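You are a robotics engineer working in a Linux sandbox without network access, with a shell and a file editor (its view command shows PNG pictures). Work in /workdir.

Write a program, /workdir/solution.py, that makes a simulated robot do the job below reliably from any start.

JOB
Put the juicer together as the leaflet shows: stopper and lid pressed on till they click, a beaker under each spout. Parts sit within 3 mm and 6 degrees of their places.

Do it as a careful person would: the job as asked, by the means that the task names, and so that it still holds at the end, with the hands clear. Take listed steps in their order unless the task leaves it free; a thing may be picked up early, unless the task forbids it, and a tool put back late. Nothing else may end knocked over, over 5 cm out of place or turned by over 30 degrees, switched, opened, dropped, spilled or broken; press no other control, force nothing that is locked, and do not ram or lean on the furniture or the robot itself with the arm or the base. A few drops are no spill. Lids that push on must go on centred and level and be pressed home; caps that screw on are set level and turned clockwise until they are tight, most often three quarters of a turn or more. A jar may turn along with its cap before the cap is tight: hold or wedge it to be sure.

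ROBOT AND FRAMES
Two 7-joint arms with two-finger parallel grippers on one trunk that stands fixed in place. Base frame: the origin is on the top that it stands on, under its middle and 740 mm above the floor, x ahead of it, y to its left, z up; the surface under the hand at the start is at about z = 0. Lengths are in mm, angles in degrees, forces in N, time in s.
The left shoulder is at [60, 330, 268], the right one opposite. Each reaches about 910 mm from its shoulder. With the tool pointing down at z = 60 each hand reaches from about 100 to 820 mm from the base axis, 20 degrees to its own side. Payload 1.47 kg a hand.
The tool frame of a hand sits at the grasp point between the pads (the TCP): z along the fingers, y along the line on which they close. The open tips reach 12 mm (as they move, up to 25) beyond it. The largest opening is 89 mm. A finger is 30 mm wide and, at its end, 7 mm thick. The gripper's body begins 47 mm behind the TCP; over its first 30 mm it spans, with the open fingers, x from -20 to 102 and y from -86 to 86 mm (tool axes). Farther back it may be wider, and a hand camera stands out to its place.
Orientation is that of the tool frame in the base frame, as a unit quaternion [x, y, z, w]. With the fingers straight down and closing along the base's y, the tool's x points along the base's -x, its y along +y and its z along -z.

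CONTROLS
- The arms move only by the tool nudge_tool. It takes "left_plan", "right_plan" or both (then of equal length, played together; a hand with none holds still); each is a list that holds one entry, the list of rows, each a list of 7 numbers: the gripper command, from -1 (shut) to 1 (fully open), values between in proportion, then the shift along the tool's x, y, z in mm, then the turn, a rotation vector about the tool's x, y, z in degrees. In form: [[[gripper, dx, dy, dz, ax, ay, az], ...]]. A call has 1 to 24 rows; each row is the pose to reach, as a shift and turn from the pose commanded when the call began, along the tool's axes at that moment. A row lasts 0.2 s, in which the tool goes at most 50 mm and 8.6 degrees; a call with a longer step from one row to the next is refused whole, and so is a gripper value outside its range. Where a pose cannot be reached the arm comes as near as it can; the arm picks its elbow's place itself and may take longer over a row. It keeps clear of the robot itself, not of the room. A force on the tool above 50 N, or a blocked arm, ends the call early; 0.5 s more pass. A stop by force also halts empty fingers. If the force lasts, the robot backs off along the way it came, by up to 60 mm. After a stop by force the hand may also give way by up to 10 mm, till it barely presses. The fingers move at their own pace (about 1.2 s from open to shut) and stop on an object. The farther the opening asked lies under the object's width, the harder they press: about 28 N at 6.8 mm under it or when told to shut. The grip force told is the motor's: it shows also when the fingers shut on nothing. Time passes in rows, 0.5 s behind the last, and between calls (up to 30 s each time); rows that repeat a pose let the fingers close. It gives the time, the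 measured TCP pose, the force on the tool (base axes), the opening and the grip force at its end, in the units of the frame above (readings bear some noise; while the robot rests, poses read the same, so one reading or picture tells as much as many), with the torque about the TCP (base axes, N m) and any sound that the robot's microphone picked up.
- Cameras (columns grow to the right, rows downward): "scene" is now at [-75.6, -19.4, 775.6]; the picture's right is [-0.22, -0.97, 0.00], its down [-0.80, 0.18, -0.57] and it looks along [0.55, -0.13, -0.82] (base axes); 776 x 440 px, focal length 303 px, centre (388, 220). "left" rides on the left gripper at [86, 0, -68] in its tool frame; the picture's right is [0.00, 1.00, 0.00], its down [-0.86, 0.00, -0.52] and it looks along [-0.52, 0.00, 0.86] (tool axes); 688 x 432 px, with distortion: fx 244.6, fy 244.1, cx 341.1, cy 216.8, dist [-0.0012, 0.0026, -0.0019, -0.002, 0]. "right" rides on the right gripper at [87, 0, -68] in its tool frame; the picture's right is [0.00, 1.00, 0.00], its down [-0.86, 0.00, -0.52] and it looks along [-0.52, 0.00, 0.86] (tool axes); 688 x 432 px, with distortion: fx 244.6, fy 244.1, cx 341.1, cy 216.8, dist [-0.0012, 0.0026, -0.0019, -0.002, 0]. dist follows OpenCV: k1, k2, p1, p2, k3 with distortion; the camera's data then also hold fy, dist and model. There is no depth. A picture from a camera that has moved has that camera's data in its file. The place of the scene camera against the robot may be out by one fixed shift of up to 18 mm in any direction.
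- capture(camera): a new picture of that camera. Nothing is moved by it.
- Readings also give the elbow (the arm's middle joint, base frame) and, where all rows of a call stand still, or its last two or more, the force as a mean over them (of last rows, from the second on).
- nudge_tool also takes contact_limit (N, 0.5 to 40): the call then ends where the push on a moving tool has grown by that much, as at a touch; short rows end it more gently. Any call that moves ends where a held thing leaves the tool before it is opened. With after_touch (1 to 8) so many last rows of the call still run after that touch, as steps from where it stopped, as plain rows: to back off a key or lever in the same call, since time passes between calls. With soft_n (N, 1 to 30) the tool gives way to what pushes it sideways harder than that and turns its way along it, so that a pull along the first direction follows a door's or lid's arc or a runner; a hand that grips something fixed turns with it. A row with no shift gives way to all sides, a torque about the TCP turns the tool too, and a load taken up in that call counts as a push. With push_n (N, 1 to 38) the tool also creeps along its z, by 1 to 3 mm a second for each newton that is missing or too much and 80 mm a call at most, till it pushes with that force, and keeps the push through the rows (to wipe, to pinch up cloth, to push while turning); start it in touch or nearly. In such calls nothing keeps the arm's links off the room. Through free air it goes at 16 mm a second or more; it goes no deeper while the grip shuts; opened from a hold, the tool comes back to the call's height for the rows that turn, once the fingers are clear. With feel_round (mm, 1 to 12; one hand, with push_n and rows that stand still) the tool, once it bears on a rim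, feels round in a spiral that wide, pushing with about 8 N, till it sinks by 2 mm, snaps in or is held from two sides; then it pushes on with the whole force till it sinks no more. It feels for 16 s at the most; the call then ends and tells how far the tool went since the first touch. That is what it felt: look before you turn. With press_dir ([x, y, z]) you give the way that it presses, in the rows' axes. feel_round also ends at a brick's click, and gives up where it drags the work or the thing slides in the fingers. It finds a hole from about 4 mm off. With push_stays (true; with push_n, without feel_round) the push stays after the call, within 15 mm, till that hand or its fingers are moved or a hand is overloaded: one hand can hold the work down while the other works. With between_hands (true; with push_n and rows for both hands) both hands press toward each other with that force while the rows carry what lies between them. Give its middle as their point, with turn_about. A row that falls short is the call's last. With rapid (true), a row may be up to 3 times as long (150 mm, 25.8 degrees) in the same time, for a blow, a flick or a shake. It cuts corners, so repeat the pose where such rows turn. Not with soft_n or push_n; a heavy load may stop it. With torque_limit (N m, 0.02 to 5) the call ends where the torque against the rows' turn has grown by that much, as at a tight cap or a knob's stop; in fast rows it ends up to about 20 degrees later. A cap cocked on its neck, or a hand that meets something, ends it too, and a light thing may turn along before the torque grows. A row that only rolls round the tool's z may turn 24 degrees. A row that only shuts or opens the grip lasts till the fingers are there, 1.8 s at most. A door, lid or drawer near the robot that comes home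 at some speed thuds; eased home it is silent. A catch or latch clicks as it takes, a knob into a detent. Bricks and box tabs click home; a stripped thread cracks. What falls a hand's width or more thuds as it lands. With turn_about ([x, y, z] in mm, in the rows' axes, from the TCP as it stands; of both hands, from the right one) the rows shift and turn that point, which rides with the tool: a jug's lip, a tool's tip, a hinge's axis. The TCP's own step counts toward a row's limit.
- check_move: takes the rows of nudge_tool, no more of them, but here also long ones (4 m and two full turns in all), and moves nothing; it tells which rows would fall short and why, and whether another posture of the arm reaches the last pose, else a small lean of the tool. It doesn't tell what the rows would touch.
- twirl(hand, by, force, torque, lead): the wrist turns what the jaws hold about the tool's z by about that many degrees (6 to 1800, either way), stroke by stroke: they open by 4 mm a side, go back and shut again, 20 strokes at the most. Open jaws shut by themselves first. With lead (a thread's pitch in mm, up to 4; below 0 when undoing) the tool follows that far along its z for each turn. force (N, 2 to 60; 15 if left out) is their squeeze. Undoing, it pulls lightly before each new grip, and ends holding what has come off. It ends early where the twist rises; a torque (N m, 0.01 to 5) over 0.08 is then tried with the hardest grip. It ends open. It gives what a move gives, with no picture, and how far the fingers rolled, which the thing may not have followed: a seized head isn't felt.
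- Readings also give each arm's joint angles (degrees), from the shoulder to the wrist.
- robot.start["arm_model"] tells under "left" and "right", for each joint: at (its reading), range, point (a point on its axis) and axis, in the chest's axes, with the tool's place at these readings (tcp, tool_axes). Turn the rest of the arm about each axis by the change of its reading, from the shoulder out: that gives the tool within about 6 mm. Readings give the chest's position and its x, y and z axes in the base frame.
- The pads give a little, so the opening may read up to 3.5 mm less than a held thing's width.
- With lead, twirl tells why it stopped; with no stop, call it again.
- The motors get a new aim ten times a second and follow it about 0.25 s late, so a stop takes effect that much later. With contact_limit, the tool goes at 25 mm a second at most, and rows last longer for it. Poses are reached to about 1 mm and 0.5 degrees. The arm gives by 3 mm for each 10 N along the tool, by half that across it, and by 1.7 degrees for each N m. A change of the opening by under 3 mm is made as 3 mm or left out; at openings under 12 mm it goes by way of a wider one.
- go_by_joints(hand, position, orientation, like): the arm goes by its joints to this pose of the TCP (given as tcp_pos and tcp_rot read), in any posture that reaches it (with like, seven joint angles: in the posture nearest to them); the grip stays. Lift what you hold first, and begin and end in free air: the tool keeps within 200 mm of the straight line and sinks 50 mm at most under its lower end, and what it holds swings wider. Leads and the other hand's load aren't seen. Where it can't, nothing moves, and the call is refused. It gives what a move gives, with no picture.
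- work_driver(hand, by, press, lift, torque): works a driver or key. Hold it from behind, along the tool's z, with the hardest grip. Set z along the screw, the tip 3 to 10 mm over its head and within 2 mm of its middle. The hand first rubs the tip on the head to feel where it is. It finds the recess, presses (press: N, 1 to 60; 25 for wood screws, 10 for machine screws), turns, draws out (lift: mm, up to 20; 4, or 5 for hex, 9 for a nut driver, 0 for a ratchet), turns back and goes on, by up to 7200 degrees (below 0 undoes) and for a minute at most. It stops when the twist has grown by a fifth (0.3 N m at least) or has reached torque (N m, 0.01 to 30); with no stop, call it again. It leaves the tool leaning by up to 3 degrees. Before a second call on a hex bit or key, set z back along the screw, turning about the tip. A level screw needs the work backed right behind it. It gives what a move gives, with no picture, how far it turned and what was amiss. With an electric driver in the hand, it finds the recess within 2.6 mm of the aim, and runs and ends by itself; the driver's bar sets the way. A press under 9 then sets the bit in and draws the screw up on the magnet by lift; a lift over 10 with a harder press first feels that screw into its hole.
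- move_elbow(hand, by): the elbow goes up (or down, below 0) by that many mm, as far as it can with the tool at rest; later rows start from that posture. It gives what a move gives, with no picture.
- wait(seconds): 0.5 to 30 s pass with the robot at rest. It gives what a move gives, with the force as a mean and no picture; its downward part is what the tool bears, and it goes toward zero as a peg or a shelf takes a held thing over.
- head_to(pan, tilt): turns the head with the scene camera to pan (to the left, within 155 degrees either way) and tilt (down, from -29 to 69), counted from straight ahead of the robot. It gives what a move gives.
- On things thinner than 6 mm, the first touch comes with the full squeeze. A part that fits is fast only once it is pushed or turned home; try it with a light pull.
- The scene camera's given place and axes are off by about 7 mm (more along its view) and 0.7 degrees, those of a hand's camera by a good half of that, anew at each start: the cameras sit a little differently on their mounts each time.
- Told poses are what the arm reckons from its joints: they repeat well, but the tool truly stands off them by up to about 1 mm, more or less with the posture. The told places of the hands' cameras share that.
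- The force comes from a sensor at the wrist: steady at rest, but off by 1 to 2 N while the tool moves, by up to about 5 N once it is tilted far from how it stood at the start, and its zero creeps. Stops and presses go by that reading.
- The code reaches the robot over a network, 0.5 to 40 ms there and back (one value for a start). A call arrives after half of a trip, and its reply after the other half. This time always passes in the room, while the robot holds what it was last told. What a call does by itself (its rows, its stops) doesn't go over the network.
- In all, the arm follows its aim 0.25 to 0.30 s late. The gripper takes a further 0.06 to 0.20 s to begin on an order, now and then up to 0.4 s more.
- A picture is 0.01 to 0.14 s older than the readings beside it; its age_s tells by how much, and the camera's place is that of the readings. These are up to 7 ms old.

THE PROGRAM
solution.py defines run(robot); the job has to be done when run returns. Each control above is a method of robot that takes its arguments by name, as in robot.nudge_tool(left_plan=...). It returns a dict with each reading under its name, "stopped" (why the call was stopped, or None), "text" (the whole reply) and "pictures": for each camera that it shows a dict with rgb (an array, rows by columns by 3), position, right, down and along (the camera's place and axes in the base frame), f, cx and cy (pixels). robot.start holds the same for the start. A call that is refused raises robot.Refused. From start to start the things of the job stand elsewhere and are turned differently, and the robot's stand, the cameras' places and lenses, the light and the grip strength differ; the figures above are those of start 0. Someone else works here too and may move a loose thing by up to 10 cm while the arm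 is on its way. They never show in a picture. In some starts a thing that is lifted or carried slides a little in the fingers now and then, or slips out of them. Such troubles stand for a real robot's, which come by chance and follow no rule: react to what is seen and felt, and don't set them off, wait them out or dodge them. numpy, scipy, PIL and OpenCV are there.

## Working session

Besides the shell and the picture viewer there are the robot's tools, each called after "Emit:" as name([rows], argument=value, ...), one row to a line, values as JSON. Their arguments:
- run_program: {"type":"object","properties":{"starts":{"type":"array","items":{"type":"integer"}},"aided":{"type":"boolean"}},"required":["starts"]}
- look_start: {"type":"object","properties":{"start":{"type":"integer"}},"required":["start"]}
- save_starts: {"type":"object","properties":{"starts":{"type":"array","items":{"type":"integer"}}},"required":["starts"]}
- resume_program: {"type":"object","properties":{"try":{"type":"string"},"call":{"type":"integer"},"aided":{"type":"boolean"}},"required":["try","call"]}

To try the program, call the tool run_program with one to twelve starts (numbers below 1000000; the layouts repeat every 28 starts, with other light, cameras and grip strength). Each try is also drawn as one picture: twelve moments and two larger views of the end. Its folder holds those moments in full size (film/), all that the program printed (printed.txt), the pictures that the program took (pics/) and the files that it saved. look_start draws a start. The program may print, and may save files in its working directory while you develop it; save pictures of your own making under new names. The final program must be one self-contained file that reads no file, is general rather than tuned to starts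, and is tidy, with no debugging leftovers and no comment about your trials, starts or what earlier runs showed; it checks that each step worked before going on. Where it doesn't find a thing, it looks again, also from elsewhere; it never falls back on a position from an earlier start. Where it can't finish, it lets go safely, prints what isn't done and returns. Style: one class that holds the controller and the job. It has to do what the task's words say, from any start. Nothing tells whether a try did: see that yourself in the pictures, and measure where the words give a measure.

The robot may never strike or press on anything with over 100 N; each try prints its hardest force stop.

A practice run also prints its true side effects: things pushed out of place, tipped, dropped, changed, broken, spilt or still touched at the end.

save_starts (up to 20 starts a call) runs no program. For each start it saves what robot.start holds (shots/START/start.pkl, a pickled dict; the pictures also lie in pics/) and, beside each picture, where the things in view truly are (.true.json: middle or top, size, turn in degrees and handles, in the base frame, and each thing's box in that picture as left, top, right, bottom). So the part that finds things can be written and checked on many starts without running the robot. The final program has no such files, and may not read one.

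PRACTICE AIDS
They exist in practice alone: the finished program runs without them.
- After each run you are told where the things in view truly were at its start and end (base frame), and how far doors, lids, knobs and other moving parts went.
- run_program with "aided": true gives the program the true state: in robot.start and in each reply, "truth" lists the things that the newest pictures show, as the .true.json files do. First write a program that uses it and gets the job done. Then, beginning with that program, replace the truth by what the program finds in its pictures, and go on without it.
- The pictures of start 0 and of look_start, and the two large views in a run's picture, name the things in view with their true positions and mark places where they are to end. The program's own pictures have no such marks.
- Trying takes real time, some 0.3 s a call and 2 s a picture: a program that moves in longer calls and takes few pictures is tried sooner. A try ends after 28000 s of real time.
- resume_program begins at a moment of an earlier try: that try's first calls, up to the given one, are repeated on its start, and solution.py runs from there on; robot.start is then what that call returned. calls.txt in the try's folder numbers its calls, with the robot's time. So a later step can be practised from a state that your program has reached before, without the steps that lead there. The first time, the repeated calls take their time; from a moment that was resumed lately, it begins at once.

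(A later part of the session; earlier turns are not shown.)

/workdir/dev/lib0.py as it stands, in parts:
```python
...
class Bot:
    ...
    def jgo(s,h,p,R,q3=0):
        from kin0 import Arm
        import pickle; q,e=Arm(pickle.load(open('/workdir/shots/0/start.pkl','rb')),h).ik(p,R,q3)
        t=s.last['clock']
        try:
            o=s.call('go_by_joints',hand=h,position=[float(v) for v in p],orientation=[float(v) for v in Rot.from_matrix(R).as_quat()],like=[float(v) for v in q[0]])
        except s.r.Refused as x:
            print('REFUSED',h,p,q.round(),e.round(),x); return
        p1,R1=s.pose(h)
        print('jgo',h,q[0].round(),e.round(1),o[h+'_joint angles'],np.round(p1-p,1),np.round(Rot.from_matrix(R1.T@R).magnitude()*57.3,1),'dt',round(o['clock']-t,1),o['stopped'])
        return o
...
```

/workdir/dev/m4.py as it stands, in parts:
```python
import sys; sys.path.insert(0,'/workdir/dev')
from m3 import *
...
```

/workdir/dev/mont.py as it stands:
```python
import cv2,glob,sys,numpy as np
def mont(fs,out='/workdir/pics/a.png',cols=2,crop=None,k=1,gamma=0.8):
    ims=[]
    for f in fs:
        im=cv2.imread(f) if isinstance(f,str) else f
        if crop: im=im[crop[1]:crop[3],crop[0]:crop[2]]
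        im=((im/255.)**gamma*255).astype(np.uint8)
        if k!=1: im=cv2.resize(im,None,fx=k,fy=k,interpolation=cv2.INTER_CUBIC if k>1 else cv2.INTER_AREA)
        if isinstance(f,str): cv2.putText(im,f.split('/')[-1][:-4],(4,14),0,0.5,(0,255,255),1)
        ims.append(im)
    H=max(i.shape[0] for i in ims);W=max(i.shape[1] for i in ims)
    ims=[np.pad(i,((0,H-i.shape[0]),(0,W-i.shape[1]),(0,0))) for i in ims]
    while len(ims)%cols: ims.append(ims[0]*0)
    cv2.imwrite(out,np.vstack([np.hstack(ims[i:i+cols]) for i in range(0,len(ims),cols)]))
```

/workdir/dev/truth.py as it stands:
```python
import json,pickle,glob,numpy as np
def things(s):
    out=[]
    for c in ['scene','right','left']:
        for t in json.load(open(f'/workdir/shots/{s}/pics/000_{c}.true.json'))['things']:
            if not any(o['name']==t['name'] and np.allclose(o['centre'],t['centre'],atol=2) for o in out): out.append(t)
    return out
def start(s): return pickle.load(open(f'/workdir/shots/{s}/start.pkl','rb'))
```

View /workdir/pics/a.png

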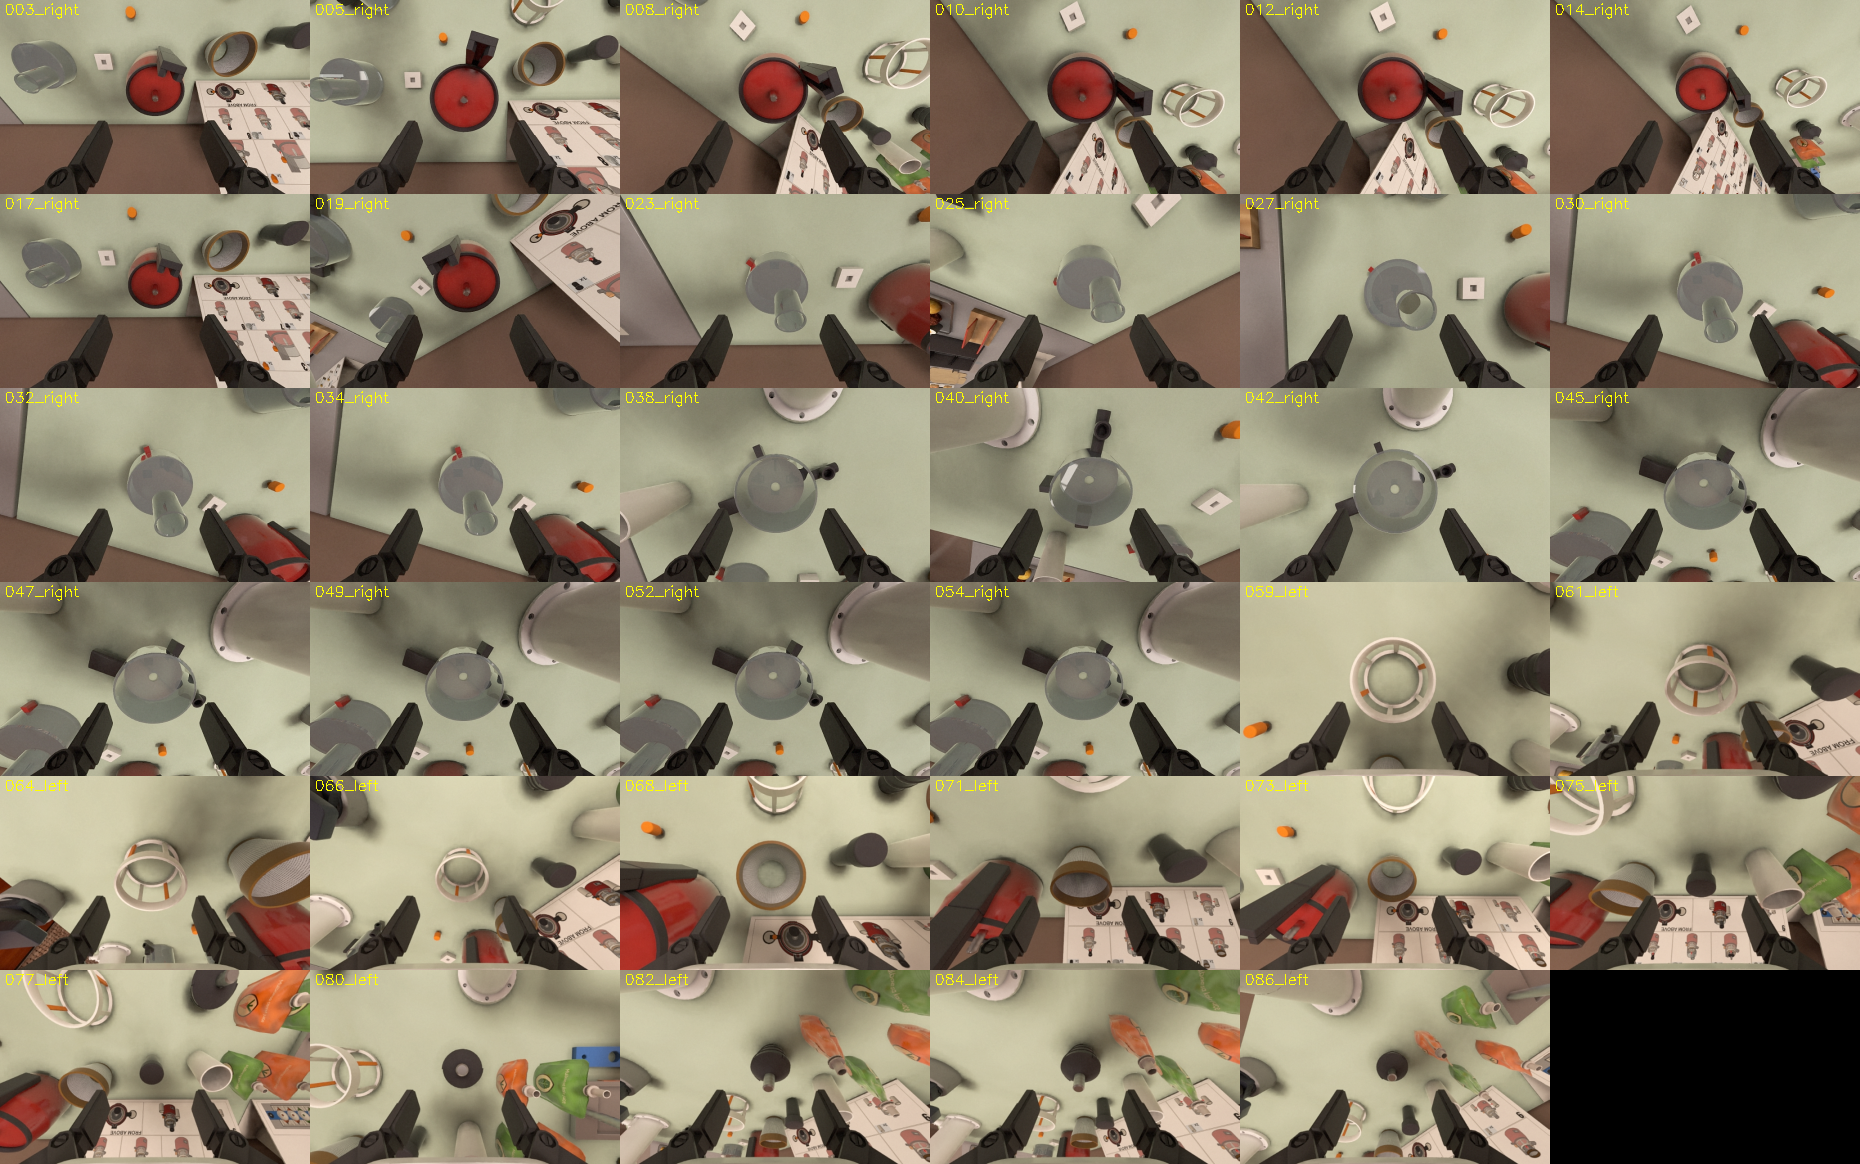

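```bash
mkdir -p /workdir/src && cd /workdir && cat > src/a_geom.py <<'EOF'
"""Puts the juicer together as its leaflet shows.

The hand cameras find the parts by their colours and outlines. Every part is looked at again before it is
taken, in the hand, and in its seat. Grasps are chosen by reach and by the room round the hand.
Lengths are in mm, angles in degrees, and poses are 4 x 4 matrices in the base frame.
"""
from types import SimpleNamespace as Record

import cv2
import numpy as np
from scipy import ndimage
from scipy.spatial.transform import Rotation


# ---------------------------------------------------------------- poses

def pose(position=(0, 0, 0), turn=(0, 0, 0)):
    """Pose(s) from a position and a rotation vector."""
    position, turn = np.broadcast_arrays(np.asarray(position, float), np.asarray(turn, float))
    result = np.zeros(position.shape[:-1] + (4, 4))
    result[..., :3, :3] = Rotation.from_rotvec(turn.reshape(-1, 3), degrees=True).as_matrix().reshape(
        turn.shape + (3,))
    result[..., :3, 3] = position
    result[..., 3, 3] = 1
    return result


def upright(x=0, y=0, z=0, yaw=0):
    x, y, z, yaw = np.broadcast_arrays(x, y, z, yaw)
    return pose(np.stack([x, y, z], -1), np.stack([0 * yaw, 0 * yaw, yaw], -1))


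def inverse(frame):
    return np.linalg.inv(frame)


def twist(frame):
    """Position and rotation vector of a pose, as six numbers."""
    return np.r_[frame[:3, 3], Rotation.from_matrix(frame[:3, :3]).as_rotvec(degrees=True)]


def carry(frame, points):
    """Points given in a frame (or in each of several), seen from outside."""
    return points @ np.swapaxes(frame[..., :3, :3], -1, -2) + frame[..., None, :3, 3]


def yaw_of(frame):
    return np.degrees(np.arctan2(frame[..., 1, 0], frame[..., 0, 0]))


def tilt_of(frame):
    return np.degrees(np.arccos(np.clip(frame[2, 2], -1, 1)))


def wrap(angle, period=360):
    return (angle + period / 2) % period - period / 2


def norm(vectors):
    return np.linalg.norm(vectors, axis=-1)


def circle(radius, z, x=0, y=0, count=36):
    angle = np.linspace(0, 2 * np.pi, count, endpoint=False)
    return np.c_[x + radius * np.cos(angle), y + radius * np.sin(angle), np.full(count, z)]


def corners(box):
    return np.array([[x, y, z] for x in box[0:2] for y in box[2:4] for z in box[4:6]], float)

EOF
cat > src/c_vis.py <<'EOF'

# ---------------------------------------------------------------- pictures

def project(picture, camera, points):
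    """Pixels of points; far outside the picture for what lies behind the camera."""
    local = (points - camera[:3, 3]) @ camera[:3, :3]
    depth = np.maximum(local[..., 2], 1e-3)
    x, y = np.clip(local[..., 0] / depth, -2, 2), np.clip(local[..., 1] / depth, -2, 2)
    k1, k2, p1, p2 = picture.dist[:4]
    r = x * x + y * y
    gain = 1 + k1 * r + k2 * r * r
    return np.stack([x * gain + 2 * p1 * x * y + p2 * (r + 2 * x * x),
                     y * gain + 2 * p2 * x * y + p1 * (r + 2 * y * y)], -1) * picture.focal + picture.centre


def sample(image, pixels, how=cv2.INTER_LINEAR):
    """Values of an image at a 1-D or 2-D array of pixels; zero outside."""
    grid = np.asarray(pixels, np.float32)
    if grid.size == 0:
        return np.zeros(grid.shape[:-1] + image.shape[2:], np.float32)
    values = cv2.remap(image, grid if grid.ndim == 3 else grid[None], None, how)
    return values if grid.ndim == 3 else values[0]


def edge_field(image, floor):
    """Per pixel cos and sin of twice the edge normal's angle, near length one wherever an edge is."""
    gx, gy = (cv2.Sobel(image, cv2.CV_32F, *d, scale=1 / 8) for d in ((1, 0), (0, 1)))
    xx, yy, xy = (gx * gx).sum(2), (gy * gy).sum(2), (gx * gy).sum(2)
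    return np.dstack([xx - yy, 2 * xy]) / (xx + yy + floor ** 2)[..., None]


def table_colour(images):
    """The commonest greenish colour."""
    pixels = np.vstack([image[::4, ::4].reshape(-1, 3) for image in images]) + 1
    green = np.log(pixels[:, 1] ** 2 / pixels[:, 0] / pixels[:, 2])
    pixels = pixels[(green > 0.08) & (green < 0.5) & (pixels[:, 1] > 70)]
    return np.median(pixels[pixels[:, 1] > np.median(pixels[:, 1])], 0)


def colour_maps(image, table):
    """How much each pixel looks like each of the COLOURS, judged against the table's own colour."""
    r, g, b = np.moveaxis(np.log((image + 8) / (table + 8)), 2, 0).astype(np.float32)
    measures = g, r - g, b - g
    return {name: np.min([np.clip(0.5 + np.minimum(value - low, high - value) / soft, 0, 1)
                          for value, (low, high), soft in zip(measures, limits, (0.2, 0.04, 0.04))], 0)
            for name, limits in COLOURS.items()}


def develop(shot, hand, tool, gap, mount):
    """A picture with all that is needed to measure in it."""
    told = pose(shot['position'])
    told[:3, :3] = Rotation.from_matrix(np.array([shot['right'], shot['down'], shot['along']]).T).as_matrix()
    image = cv2.GaussianBlur(np.asarray(shot['rgb'], np.float32), (0, 0), 0.7)
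    picture = Record(hand=hand, tool=tool, told=told, mount=mount, jitter=body(pose(), JITTER), image=image,
                     field=edge_field(image, 2.5), focal=np.array([shot['f'], shot.get('fy', shot['f'])]),
                     centre=np.array([shot['cx'], shot['cy']]), dist=shot.get('dist', [0] * 4))
    picture.free = np.zeros(image.shape[:2], np.float32)
    picture.free[3:-3, 3:-3] = 1
    for box in finger_boxes(gap):
        points = carry(tool, corners(np.add(box, [-2, 2] * 3)))
        cv2.fillConvexPoly(picture.free, cv2.convexHull(project(picture, camera_of(picture), points).astype(np.int32)), 0)
    return picture


def camera_of(picture):
    return picture.told @ picture.mount.pose @ picture.jitter.pose


# ---------------------------------------------------------------- outlines

def body(frame, spread, kind=None):
    """Something whose pose is measured: where it is thought to be, and how far off that may be."""
    return Record(pose=frame.copy(), prior=frame.copy(), spread=np.array(spread, float), kind=kind)


def outline(kind, eye):
    """Points, tangents and lengths along all edges of a part that an eye might see, in the part's frame."""
    shape = SHAPES[kind]
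    pieces = []
    for x, y, radius, z in shape.rings:
        points = circle(radius, z, x, y, int(np.clip(radius * 1.2, 20, 72)))
        pieces.append((points, (np.roll(points, 1, 0) - np.roll(points, -1, 0)) / 2))
    lines = list(shape.lines)
    for x, y, r0, z0, r1, z1 in shape.walls:
        if abs(z1 - z0) > 9:
            facing = (r0 + (r1 - r0) * (eye[2] - z0) / (z1 - z0)) / np.hypot(eye[0] - x, eye[1] - y)
            for side in (-1, 1) if abs(facing) < 1 else ():
                angle = np.arctan2(eye[1] - y, eye[0] - x) + side * np.arccos(facing)
                lines.append([(x + r * np.cos(angle), y + r * np.sin(angle), z) for r, z in ((r0, z0), (r1, z1))])
    for start, end in np.array(lines, float).reshape(-1, 2, 3):
        count = int(np.clip(norm(end - start) / 4, 2, 12))
        step = (end - start) / count
        pieces.append((start + np.outer(np.arange(count) + 0.5, step), np.tile(step, (count, 1))))
    return tuple(np.vstack(column) for column in zip(*pieces))


def hidden(kind, points, eye):
    """Whether a part stands between points and an eye, all in the part's frame."""
    shape = SHAPES[kind]
    ray = (eye - points) / norm(eye - points)[:, None]
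    start = points + 1.5 * ray
    x, y, r0, z0, r1, z1 = np.array(shape.walls, float).T[:, :, None]
    slope = (r1 - r0) / np.where(z1 == z0, 1e-3, z1 - z0)
    px, py = start[:, 0] - x, start[:, 1] - y
    radius, growth = r0 + slope * (start[:, 2] - z0), slope * ray[:, 2]
    a = ray[:, 0] ** 2 + ray[:, 1] ** 2 - growth ** 2
    b = px * ray[:, 0] + py * ray[:, 1] - radius * growth
    blocked = np.zeros(len(points), bool)
    with np.errstate(all='ignore'):
        root = np.sqrt(b * b - a * (px * px + py * py - radius ** 2))
        for reach in ((root - b) / a, (-root - b) / a):
            share = (start[:, 2] + reach * ray[:, 2] - z0) / np.where(z1 == z0, 1e-3, z1 - z0)
            blocked |= ((reach > 0) & (share >= 0) & (share <= 1)).any(0)
        for box in shape.boxes:
            near, far = np.sort([(np.array(box[i::2]) - start) / ray for i in (0, 1)], 0)
            blocked |= far.min(1) > np.maximum(near.max(1), 0)
    return blocked


def in_sight(picture, thing, points, others):
    """Which points of a thing show in a picture."""
    camera = camera_of(picture)
    world = carry(thing.pose, points)
    seen = sample(picture.free, project(picture, camera, world)) > 0.9
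    eye = camera[:3, 3]
    way = (thing.pose[:3, 3] - eye) / norm(thing.pose[:3, 3] - eye)
    for other in [thing] + [other for other in others if other is not thing]:
        if seen.any() and norm(np.cross(other.pose[:3, 3] - eye, way)) < 300:
            back = inverse(other.pose)
            seen[seen] = ~hidden(other.kind, carry(back, world[seen]), carry(back, eye[None])[0])
    return seen


def edges_in_sight(picture, thing, others):
    eye = (inverse(thing.pose) @ camera_of(picture))[:3, 3]
    points, steps = outline(thing.kind, eye)
    seen = in_sight(picture, thing, points, others)
    return points[seen], steps[seen]


def trace(picture, frame, points, steps):
    """Pixels, normals and pixel lengths of edge pieces for one pose or several."""
    camera = camera_of(picture)
    pixels = project(picture, camera, carry(frame, points))
    along = project(picture, camera, carry(frame, points + 0.1 * steps)) - pixels
    length = norm(along) + 1e-9
    return pixels, along[..., ::-1] * [-1, 1] / length[..., None], 10 * length


def agreement(picture, thing, others, frames):
    """For each of several poses near a thing's own: how well its edges and colours fit the picture.

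    Also gives the length of edge, in pixels, that this is judged by.
    """
    points, steps = edges_in_sight(picture, thing, others)
    if len(points) < 8:
        return np.zeros(len(frames)), np.zeros(len(frames)), 0
    pixels, normals, length = trace(picture, frames, points, steps)
    field = sample(picture.field, pixels)
    fit = field[..., 0] * (2 * normals[..., 0] ** 2 - 1) + field[..., 1] * 2 * normals.prod(-1)
    length = np.minimum(length.mean(0), 6)
    colours = []
    for name, spots in SHAPES[thing.kind].spots:
        spots = spots[in_sight(picture, thing, spots, others)]
        if len(spots):
            colours.append(sample(picture.colours[name], project(picture, camera_of(picture), carry(frames, spots))))
    colour = np.hstack(colours).mean(1) if colours else np.full(len(frames), 0.5)
    return fit @ length / length.sum(), colour, length.sum()


def match(picture, thing, others, reach):
    """Pairs the thing's edges with the picture's, within some pixels."""
    points, steps = edges_in_sight(picture, thing, others)
    pixels, normals, length = trace(picture, thing.pose, points, steps)
    offsets = np.arange(-reach - 1, reach + 1.1, 0.25)
    values = sample(picture.image, pixels[:, None] + normals[:, None] * offsets[:, None], cv2.INTER_CUBIC)
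    slope, offsets = norm(values[:, 4:] - values[:, :-4]), offsets[3:-3]
    before, here, after = slope[:, :-2], slope[:, 1:-1], slope[:, 2:]
    merit = (here >= before) * (here > after) * (here > 3) * here / (here + 12) * np.exp(-(offsets / reach) ** 2)
    best = np.arange(len(points)), merit.argmax(1)
    bend = np.minimum(before[best] - 2 * here[best] + after[best], -1e-6)
    offset = offsets[best[1]] + 0.125 * (before[best] - after[best]) / bend
    found = pixels + normals * offset[:, None]
    field = sample(picture.field, found)
    aligned = field[:, 0] * (2 * normals[:, 0] ** 2 - 1) + field[:, 1] * 2 * normals.prod(1)
    weight = (merit[best] > 0) * np.maximum(aligned, 0) ** 2 * np.minimum(length / 6, 1)
    keep = weight > 0.02
    return points[keep], found[keep], normals[keep], weight[keep]


def levers(frame, points, pulls):
    """How the residuals change with a small shift and turn of the points about a frame."""
    return np.hstack([pulls @ frame[:3, :3], np.radians(np.cross(points - frame[:3, 3], pulls) @ frame[:3, :3])])


def refine(pictures, things, others=(), reaches=(3, 2, 1.5, 1.5), cameras=False):
    """Moves things, and if asked the cameras too, till their edges lie on those of the pictures."""
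    bodies = list(things)
    if cameras:
        bodies += list({id(p.mount): p.mount for p in pictures}.values()) + [p.jitter for p in pictures]
    slot = {id(b): np.arange(6) + 6 * i for i, b in enumerate(bodies)}
    for reach in reaches:
        pairs = [(p, t, match(p, t, list(things) + list(others), reach)) for p in pictures for t in things]
        for _ in range(3):
            stiffness = np.concatenate([b.spread for b in bodies]) ** -2
            normal = np.diag(stiffness)
            push = -stiffness * np.concatenate([twist(inverse(b.prior) @ b.pose) for b in bodies])
            for picture, thing, (points, found, normals, weight) in pairs:
                if len(points) < 6:
                    continue
                camera, world = camera_of(picture), carry(thing.pose, points)
                error = ((project(picture, camera, world) - found) * normals).sum(1)
                local = (world - camera[:3, 3]) @ camera[:3, :3]
                pulls = normals * picture.focal / local[:, 2:]
                pulls = np.c_[pulls, -(pulls * local[:, :2]).sum(1) / local[:, 2]] @ camera[:3, :3].T
                rows, index = levers(thing.pose, world, pulls), slot[id(thing)]
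                if cameras:
                    rows = np.hstack([rows, np.tile(-levers(camera, world, pulls), 2)])
                    index = np.r_[index, slot[id(picture.mount)], slot[id(picture.jitter)]]
                weighted = rows.T * weight / (1 + (3 * error / reach) ** 2)
                normal[np.ix_(index, index)] += weighted @ rows
                push[index] -= weighted @ error
            for b, step in zip(bodies, np.linalg.solve(normal, push).reshape(-1, 2, 3)):
                b.pose = b.pose @ pose(*step)

EOF
cat > src/b_model.py <<'EOF'

# ---------------------------------------------------------------- the parts

def shape(lathes, boxes=(), spots=(), lines=()):
    """A part as turned profiles (x, y, [(radius, height), ...]), boxes and coloured spots."""
    walls = [(x, y, *a, *b) for x, y, profile in lathes for a, b in zip(profile, profile[1:])]
    rings = [(x, y, *point) for x, y, profile in lathes for point in dict.fromkeys(profile) if point[0]]
    lines = list(lines) + [(c[i], c[i | bit]) for c in map(corners, boxes)
                           for i in range(8) for bit in (1, 2, 4) if not i & bit]
    return Record(walls=walls, rings=rings, lines=lines, boxes=list(boxes), spots=list(spots))


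def streak(start, end, count):
    return np.linspace(start, end, count)


SHAPES = {
    'base': shape([(0, 0, [(74, 0), (74, 80), (66, 118), (65.5, 126), (61, 126), (61, 118), (0, 118)]),
                   (0, 0, [(6.5, 118), (6.5, 148), (0, 148)])],
                  [(-17, 17, 66, 87.7, 60, 198)],
                  [('red', circle(35, 119, count=16)), ('dark', streak((-12, 83, 199), (12, 83, 199), 8))]),
    'bowl': shape([(0, 0, [(8.2, 4), (56.4, 4), (56.4, 62), (59.4, 62), (59.4, 0)]),
                   (87, 0, [(10.6, 27), (10.6, 40.3), (7.8, 40.3), (7.8, 27)])],
                  [(-4.5, 4.5, 59.4, 75.3, 8, 54.7), (-105, -59.4, -15, 15, 9, 31)],
                  [('dark', streak((-70, 0, 32), (-100, 0, 32), 6)), ('dark', streak((0, 65, 55), (0, 71, 55), 3)),
                   ('dark', streak((66, 0, 28), (102, 0, 28), 6)), ('glass', circle(30, 5, count=12))]),
    'stopper': shape([(0, 0, [(11, 10), (11, 26), (0, 26)])], spots=[('orange', circle(6, 26.1, count=8))]),
    'cage': shape([(0, 0, [(53.5, 55), (53.5, 71), (50.3, 71), (50.3, 55)])],
                  spots=[('white', circle(51.9, 71.1))]),
    'strainer': shape([(0, 0, [(30, 0), (47.5, 63), (47.5, 85), (43.6, 85), (43.6, 63)])],
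                      spots=[('brown', circle(45.5, 85.1))]),
    'auger': shape([(0, 0, [(21, 0), (35, 50), (8.5, 72), (8.5, 98), (0, 98)])],
                   spots=[('dark', circle(24, 62, count=16))]),
    'lid': shape([(0, 0, [(64.5, 0), (60.2, 52.5), (0, 52.5)]),
                  (0, -28, [(23.2, 52.5), (23.2, 115), (20, 115)])],
                 [(-4.5, 4.5, 64, 75.6, 4, 22)],
                 [('red', streak((0, 67, 22.1), (0, 73, 22.1), 4)), ('glass', circle(45, 53, count=12))]),
    'pusher': shape([(0, 0, [(18.5, 0), (18.5, 60), (25, 60), (25, 78), (0, 78)])],
                    spots=[('dark', circle(16, 78.1, count=16))]),
    'beaker': shape([(0, 0, [(28, 0), (28, 100), (25.5, 100), (25.5, 4)])], spots=[('white', circle(26.7, 100.1))]),
}

# Limits of log brightness, log red over green and log blue over green, all against the table's.
COLOURS = {
    'table': ((-0.9, 0.3), (-0.05, 0.06), (-0.08, 0.07)),
    'white': ((-0.4, 1), (0.04, 0.25), (0.02, 0.25)),
    'glass': ((-0.8, 0), (-0.02, 0.2), (0.05, 0.35)),
    'dark': ((-4, -0.75), (-0.05, 0.35), (-0.05, 0.4)),
    'red': ((-3, -0.5), (0.6, 3), (-0.2, 0.6)),
    'orange': ((-1.2, 0.1), (0.45, 2), (-3, -0.5)),
    'brown': ((-1.4, -0.3), (0.22, 0.7), (-1.2, -0.2)),
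}
JITTER = (0.4, 0.4, 0.4, 0.06, 0.06, 0.06)      # of a told camera pose, from picture to picture
MOUNT = (4, 4, 4, 0.4, 0.4, 0.4)                # of a camera on its mount
STANDING = (20, 20, 0.01, 0.01, 0.01, 30)       # of a part that stands on the table


# ---------------------------------------------------------------- the hand

def tip_reach(gap):
    """How far the finger tips stand beyond the TCP."""
    return 55 * np.sqrt(1 - ((gap / 2 - 9) / 55) ** 2) - 30


def finger_boxes(gap):
    half, tip = gap / 2, tip_reach(gap)
    right = [(half, half + 7, tip - 15, tip), (half, half + 13, tip - 40, tip - 15),
             (half, half + 26, tip - 62, tip - 40), (half, half + 44, tip - 85, tip - 62)]
    return [(-15, 15, *sorted((side * a, side * b)), z0, z1) for a, b, z0, z1 in right for side in (-1, 1)]

EOF
cat > dev/dv.py <<'EOF'
import sys,json,glob,os,time,pickle
sys.path.insert(0,'/workdir/dev')
for _f in sorted(glob.glob('/workdir/src/[a-e]_*.py')): exec(compile(open(_f).read(),_f,'exec'),globals())
from mont import mont
import truth as TR
np.set_printoptions(precision=2,suppress=True,linewidth=160)
NAMES={'juicer base':'base','juicer bowl':'bowl','wiper cage':'cage','strainer':'strainer','auger':'auger','pusher':'pusher','beaker':'beaker','spout stopper':'stopper','juicer lid':'lid'}
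OFF={'base':(0,5.4),'bowl':(1,8),'lid':(0,5.5)}
def true_things(L):
    out=[]
    for t in (TR.things(L) if isinstance(L,int) else L):
        k=NAMES.get(t['name'])
        if k: out.append(body(upright(t['centre'][0],t['centre'][1],t['foot_top_z'][0],t['yaw'])@upright(*(-np.array(OFF.get(k,(0,0))))),STANDING,k))
    return out
CAM=np.eye(4); CAM[:3,:3]=Rotation.from_matrix(np.array([[0,1,0],[-0.857,0,-0.515],[-0.515,0,0.857]]).T).as_matrix(); CAM[:3,3]=[86.5,0,-68]
def load(f,mounts,gap=88.8):
    d=json.load(open(f[:-4]+'.json')); d['rgb']=cv2.imread(f)[...,::-1]; h=f[:-4].split('_')[-1]
    T=pose(d['position']); T[:3,:3]=np.array([d['right'],d['down'],d['along']]).T
    p=develop(d,h,T@inverse(CAM),gap,mounts.setdefault(h,body(pose(),MOUNT))); p.name=f.split('/')[-1][:-4]; p.rgb=d['rgb']; return p
def colourise(ps):
    for h in {p.hand for p in ps}:
        t=table_colour([p.image for p in ps if p.hand==h])
        for p in ps:
            if p.hand==h: p.colours=colour_maps(p.image,t); p.table=t
def overlay(p,ts,others=(),size=450,pad=10,full=False,draw=True,gamma=0.7):
    uv=np.vstack([trace(p,t.pose,*edges_in_sight(p,t,list(ts)+list(others)))[0] for t in ts])
    if full or len(uv)<3: lo=np.zeros(2,int); hi=np.array(p.image.shape[1::-1])
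    else: lo=np.maximum(uv.min(0)-pad,0).astype(int); hi=np.minimum(uv.max(0)+pad,p.image.shape[1::-1]).astype(int)
    k=size/max(hi-lo)
    im=cv2.resize(p.rgb[lo[1]:hi[1],lo[0]:hi[0],::-1],None,fx=k,fy=k,interpolation=cv2.INTER_CUBIC)
    im=((im/255.)**gamma*255).astype(np.uint8)
    if draw:
        for q in uv: cv2.circle(im,tuple((((q-lo+0.5)*k-0.5)*16).astype(int)),14,(255,255,0),-1,cv2.LINE_AA,4)
    cv2.putText(im,p.name,(2,12),0,0.45,(0,255,255),1)
    return im
EOF
cat > dev/t1.py <<'EOF'
from dv import *
M={}; ps=[load(f,M) for f in sorted(glob.glob('/workdir/runs/005_start0/pics/*.png'))[3:]]
ps=[p for p in ps if p.name[:3] not in('012','034','049','052','054','084')]
x=json.load(open('/workdir/dev/x5.json')); 
M['right'].pose=pose([-2.29,0.03,5.28],[-0.19,-0.42,0.25]); M['left'].pose=pose([2.45,0.49,-3.02],[0.07,0,-0.06])
T=true_things(0); t0=time.time()
refine(ps,T,cameras=True,reaches=(3,2,1.5)); print(time.time()-t0)
for h in M: print(h,twist(M[h].pose))
for t in T: print(t.kind,twist(inverse(t.prior)@t.pose))
pickle.dump((ps,T,M),open('/tmp/t1.pkl','wb'))
P={p.name[:3]:p for p in ps}; K={t.kind:t for t in T[::-1]}
S=[('base','003'),('base','014'),('base','071'),('base','023'),('bowl','038'),('bowl','040'),('bowl','045'),('lid','025'),('lid','030'),('lid','047'),('stopper','030'),('stopper','059')]
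mont([overlay(P[n],[K[k]],T) for k,n in S],cols=4,gamma=1)
S=[('cage','059'),('cage','061'),('cage','010'),('strainer','068'),('strainer','071'),('strainer','075'),('auger','080'),('auger','082'),('auger','086'),('pusher','075'),('pusher','068'),('beaker','075')]
mont([overlay(P[n],[K[k]],T) for k,n in S],cols=4,gamma=1,out='/workdir/pics/b.png')
EOF
cd dev && python3 t1.py
```

```text
2.9958763122558594
right [-1.51 -0.01  5.35 -0.18 -0.48  0.22]
left [ 3.    0.53 -3.6   0.21  0.05 -0.13]
base [ 0.82  0.23  0.   -0.    0.   -0.03]
bowl [-0.87  0.31 -0.    0.   -0.   -0.46]
cage [ 1.25 -0.45  0.   -0.   -0.    1.86]
strainer [ -0.53  -1.06   0.     0.     0.   -26.36]
auger [-0.74 -0.98  0.   -0.   -0.   -3.02]
pusher [  0.53  -0.23  -0.    -0.    -0.   -38.87]
beaker [-0.08 -0.76  0.   -0.   -0.   -9.14]
beaker [ 1.23 -1.38  0.   -0.   -0.    6.24]
stopper [ 0.46  0.08 -0.    0.   -0.   -5.51]
lid [-0.52 -0.27  0.   -0.    0.   -0.31]
```

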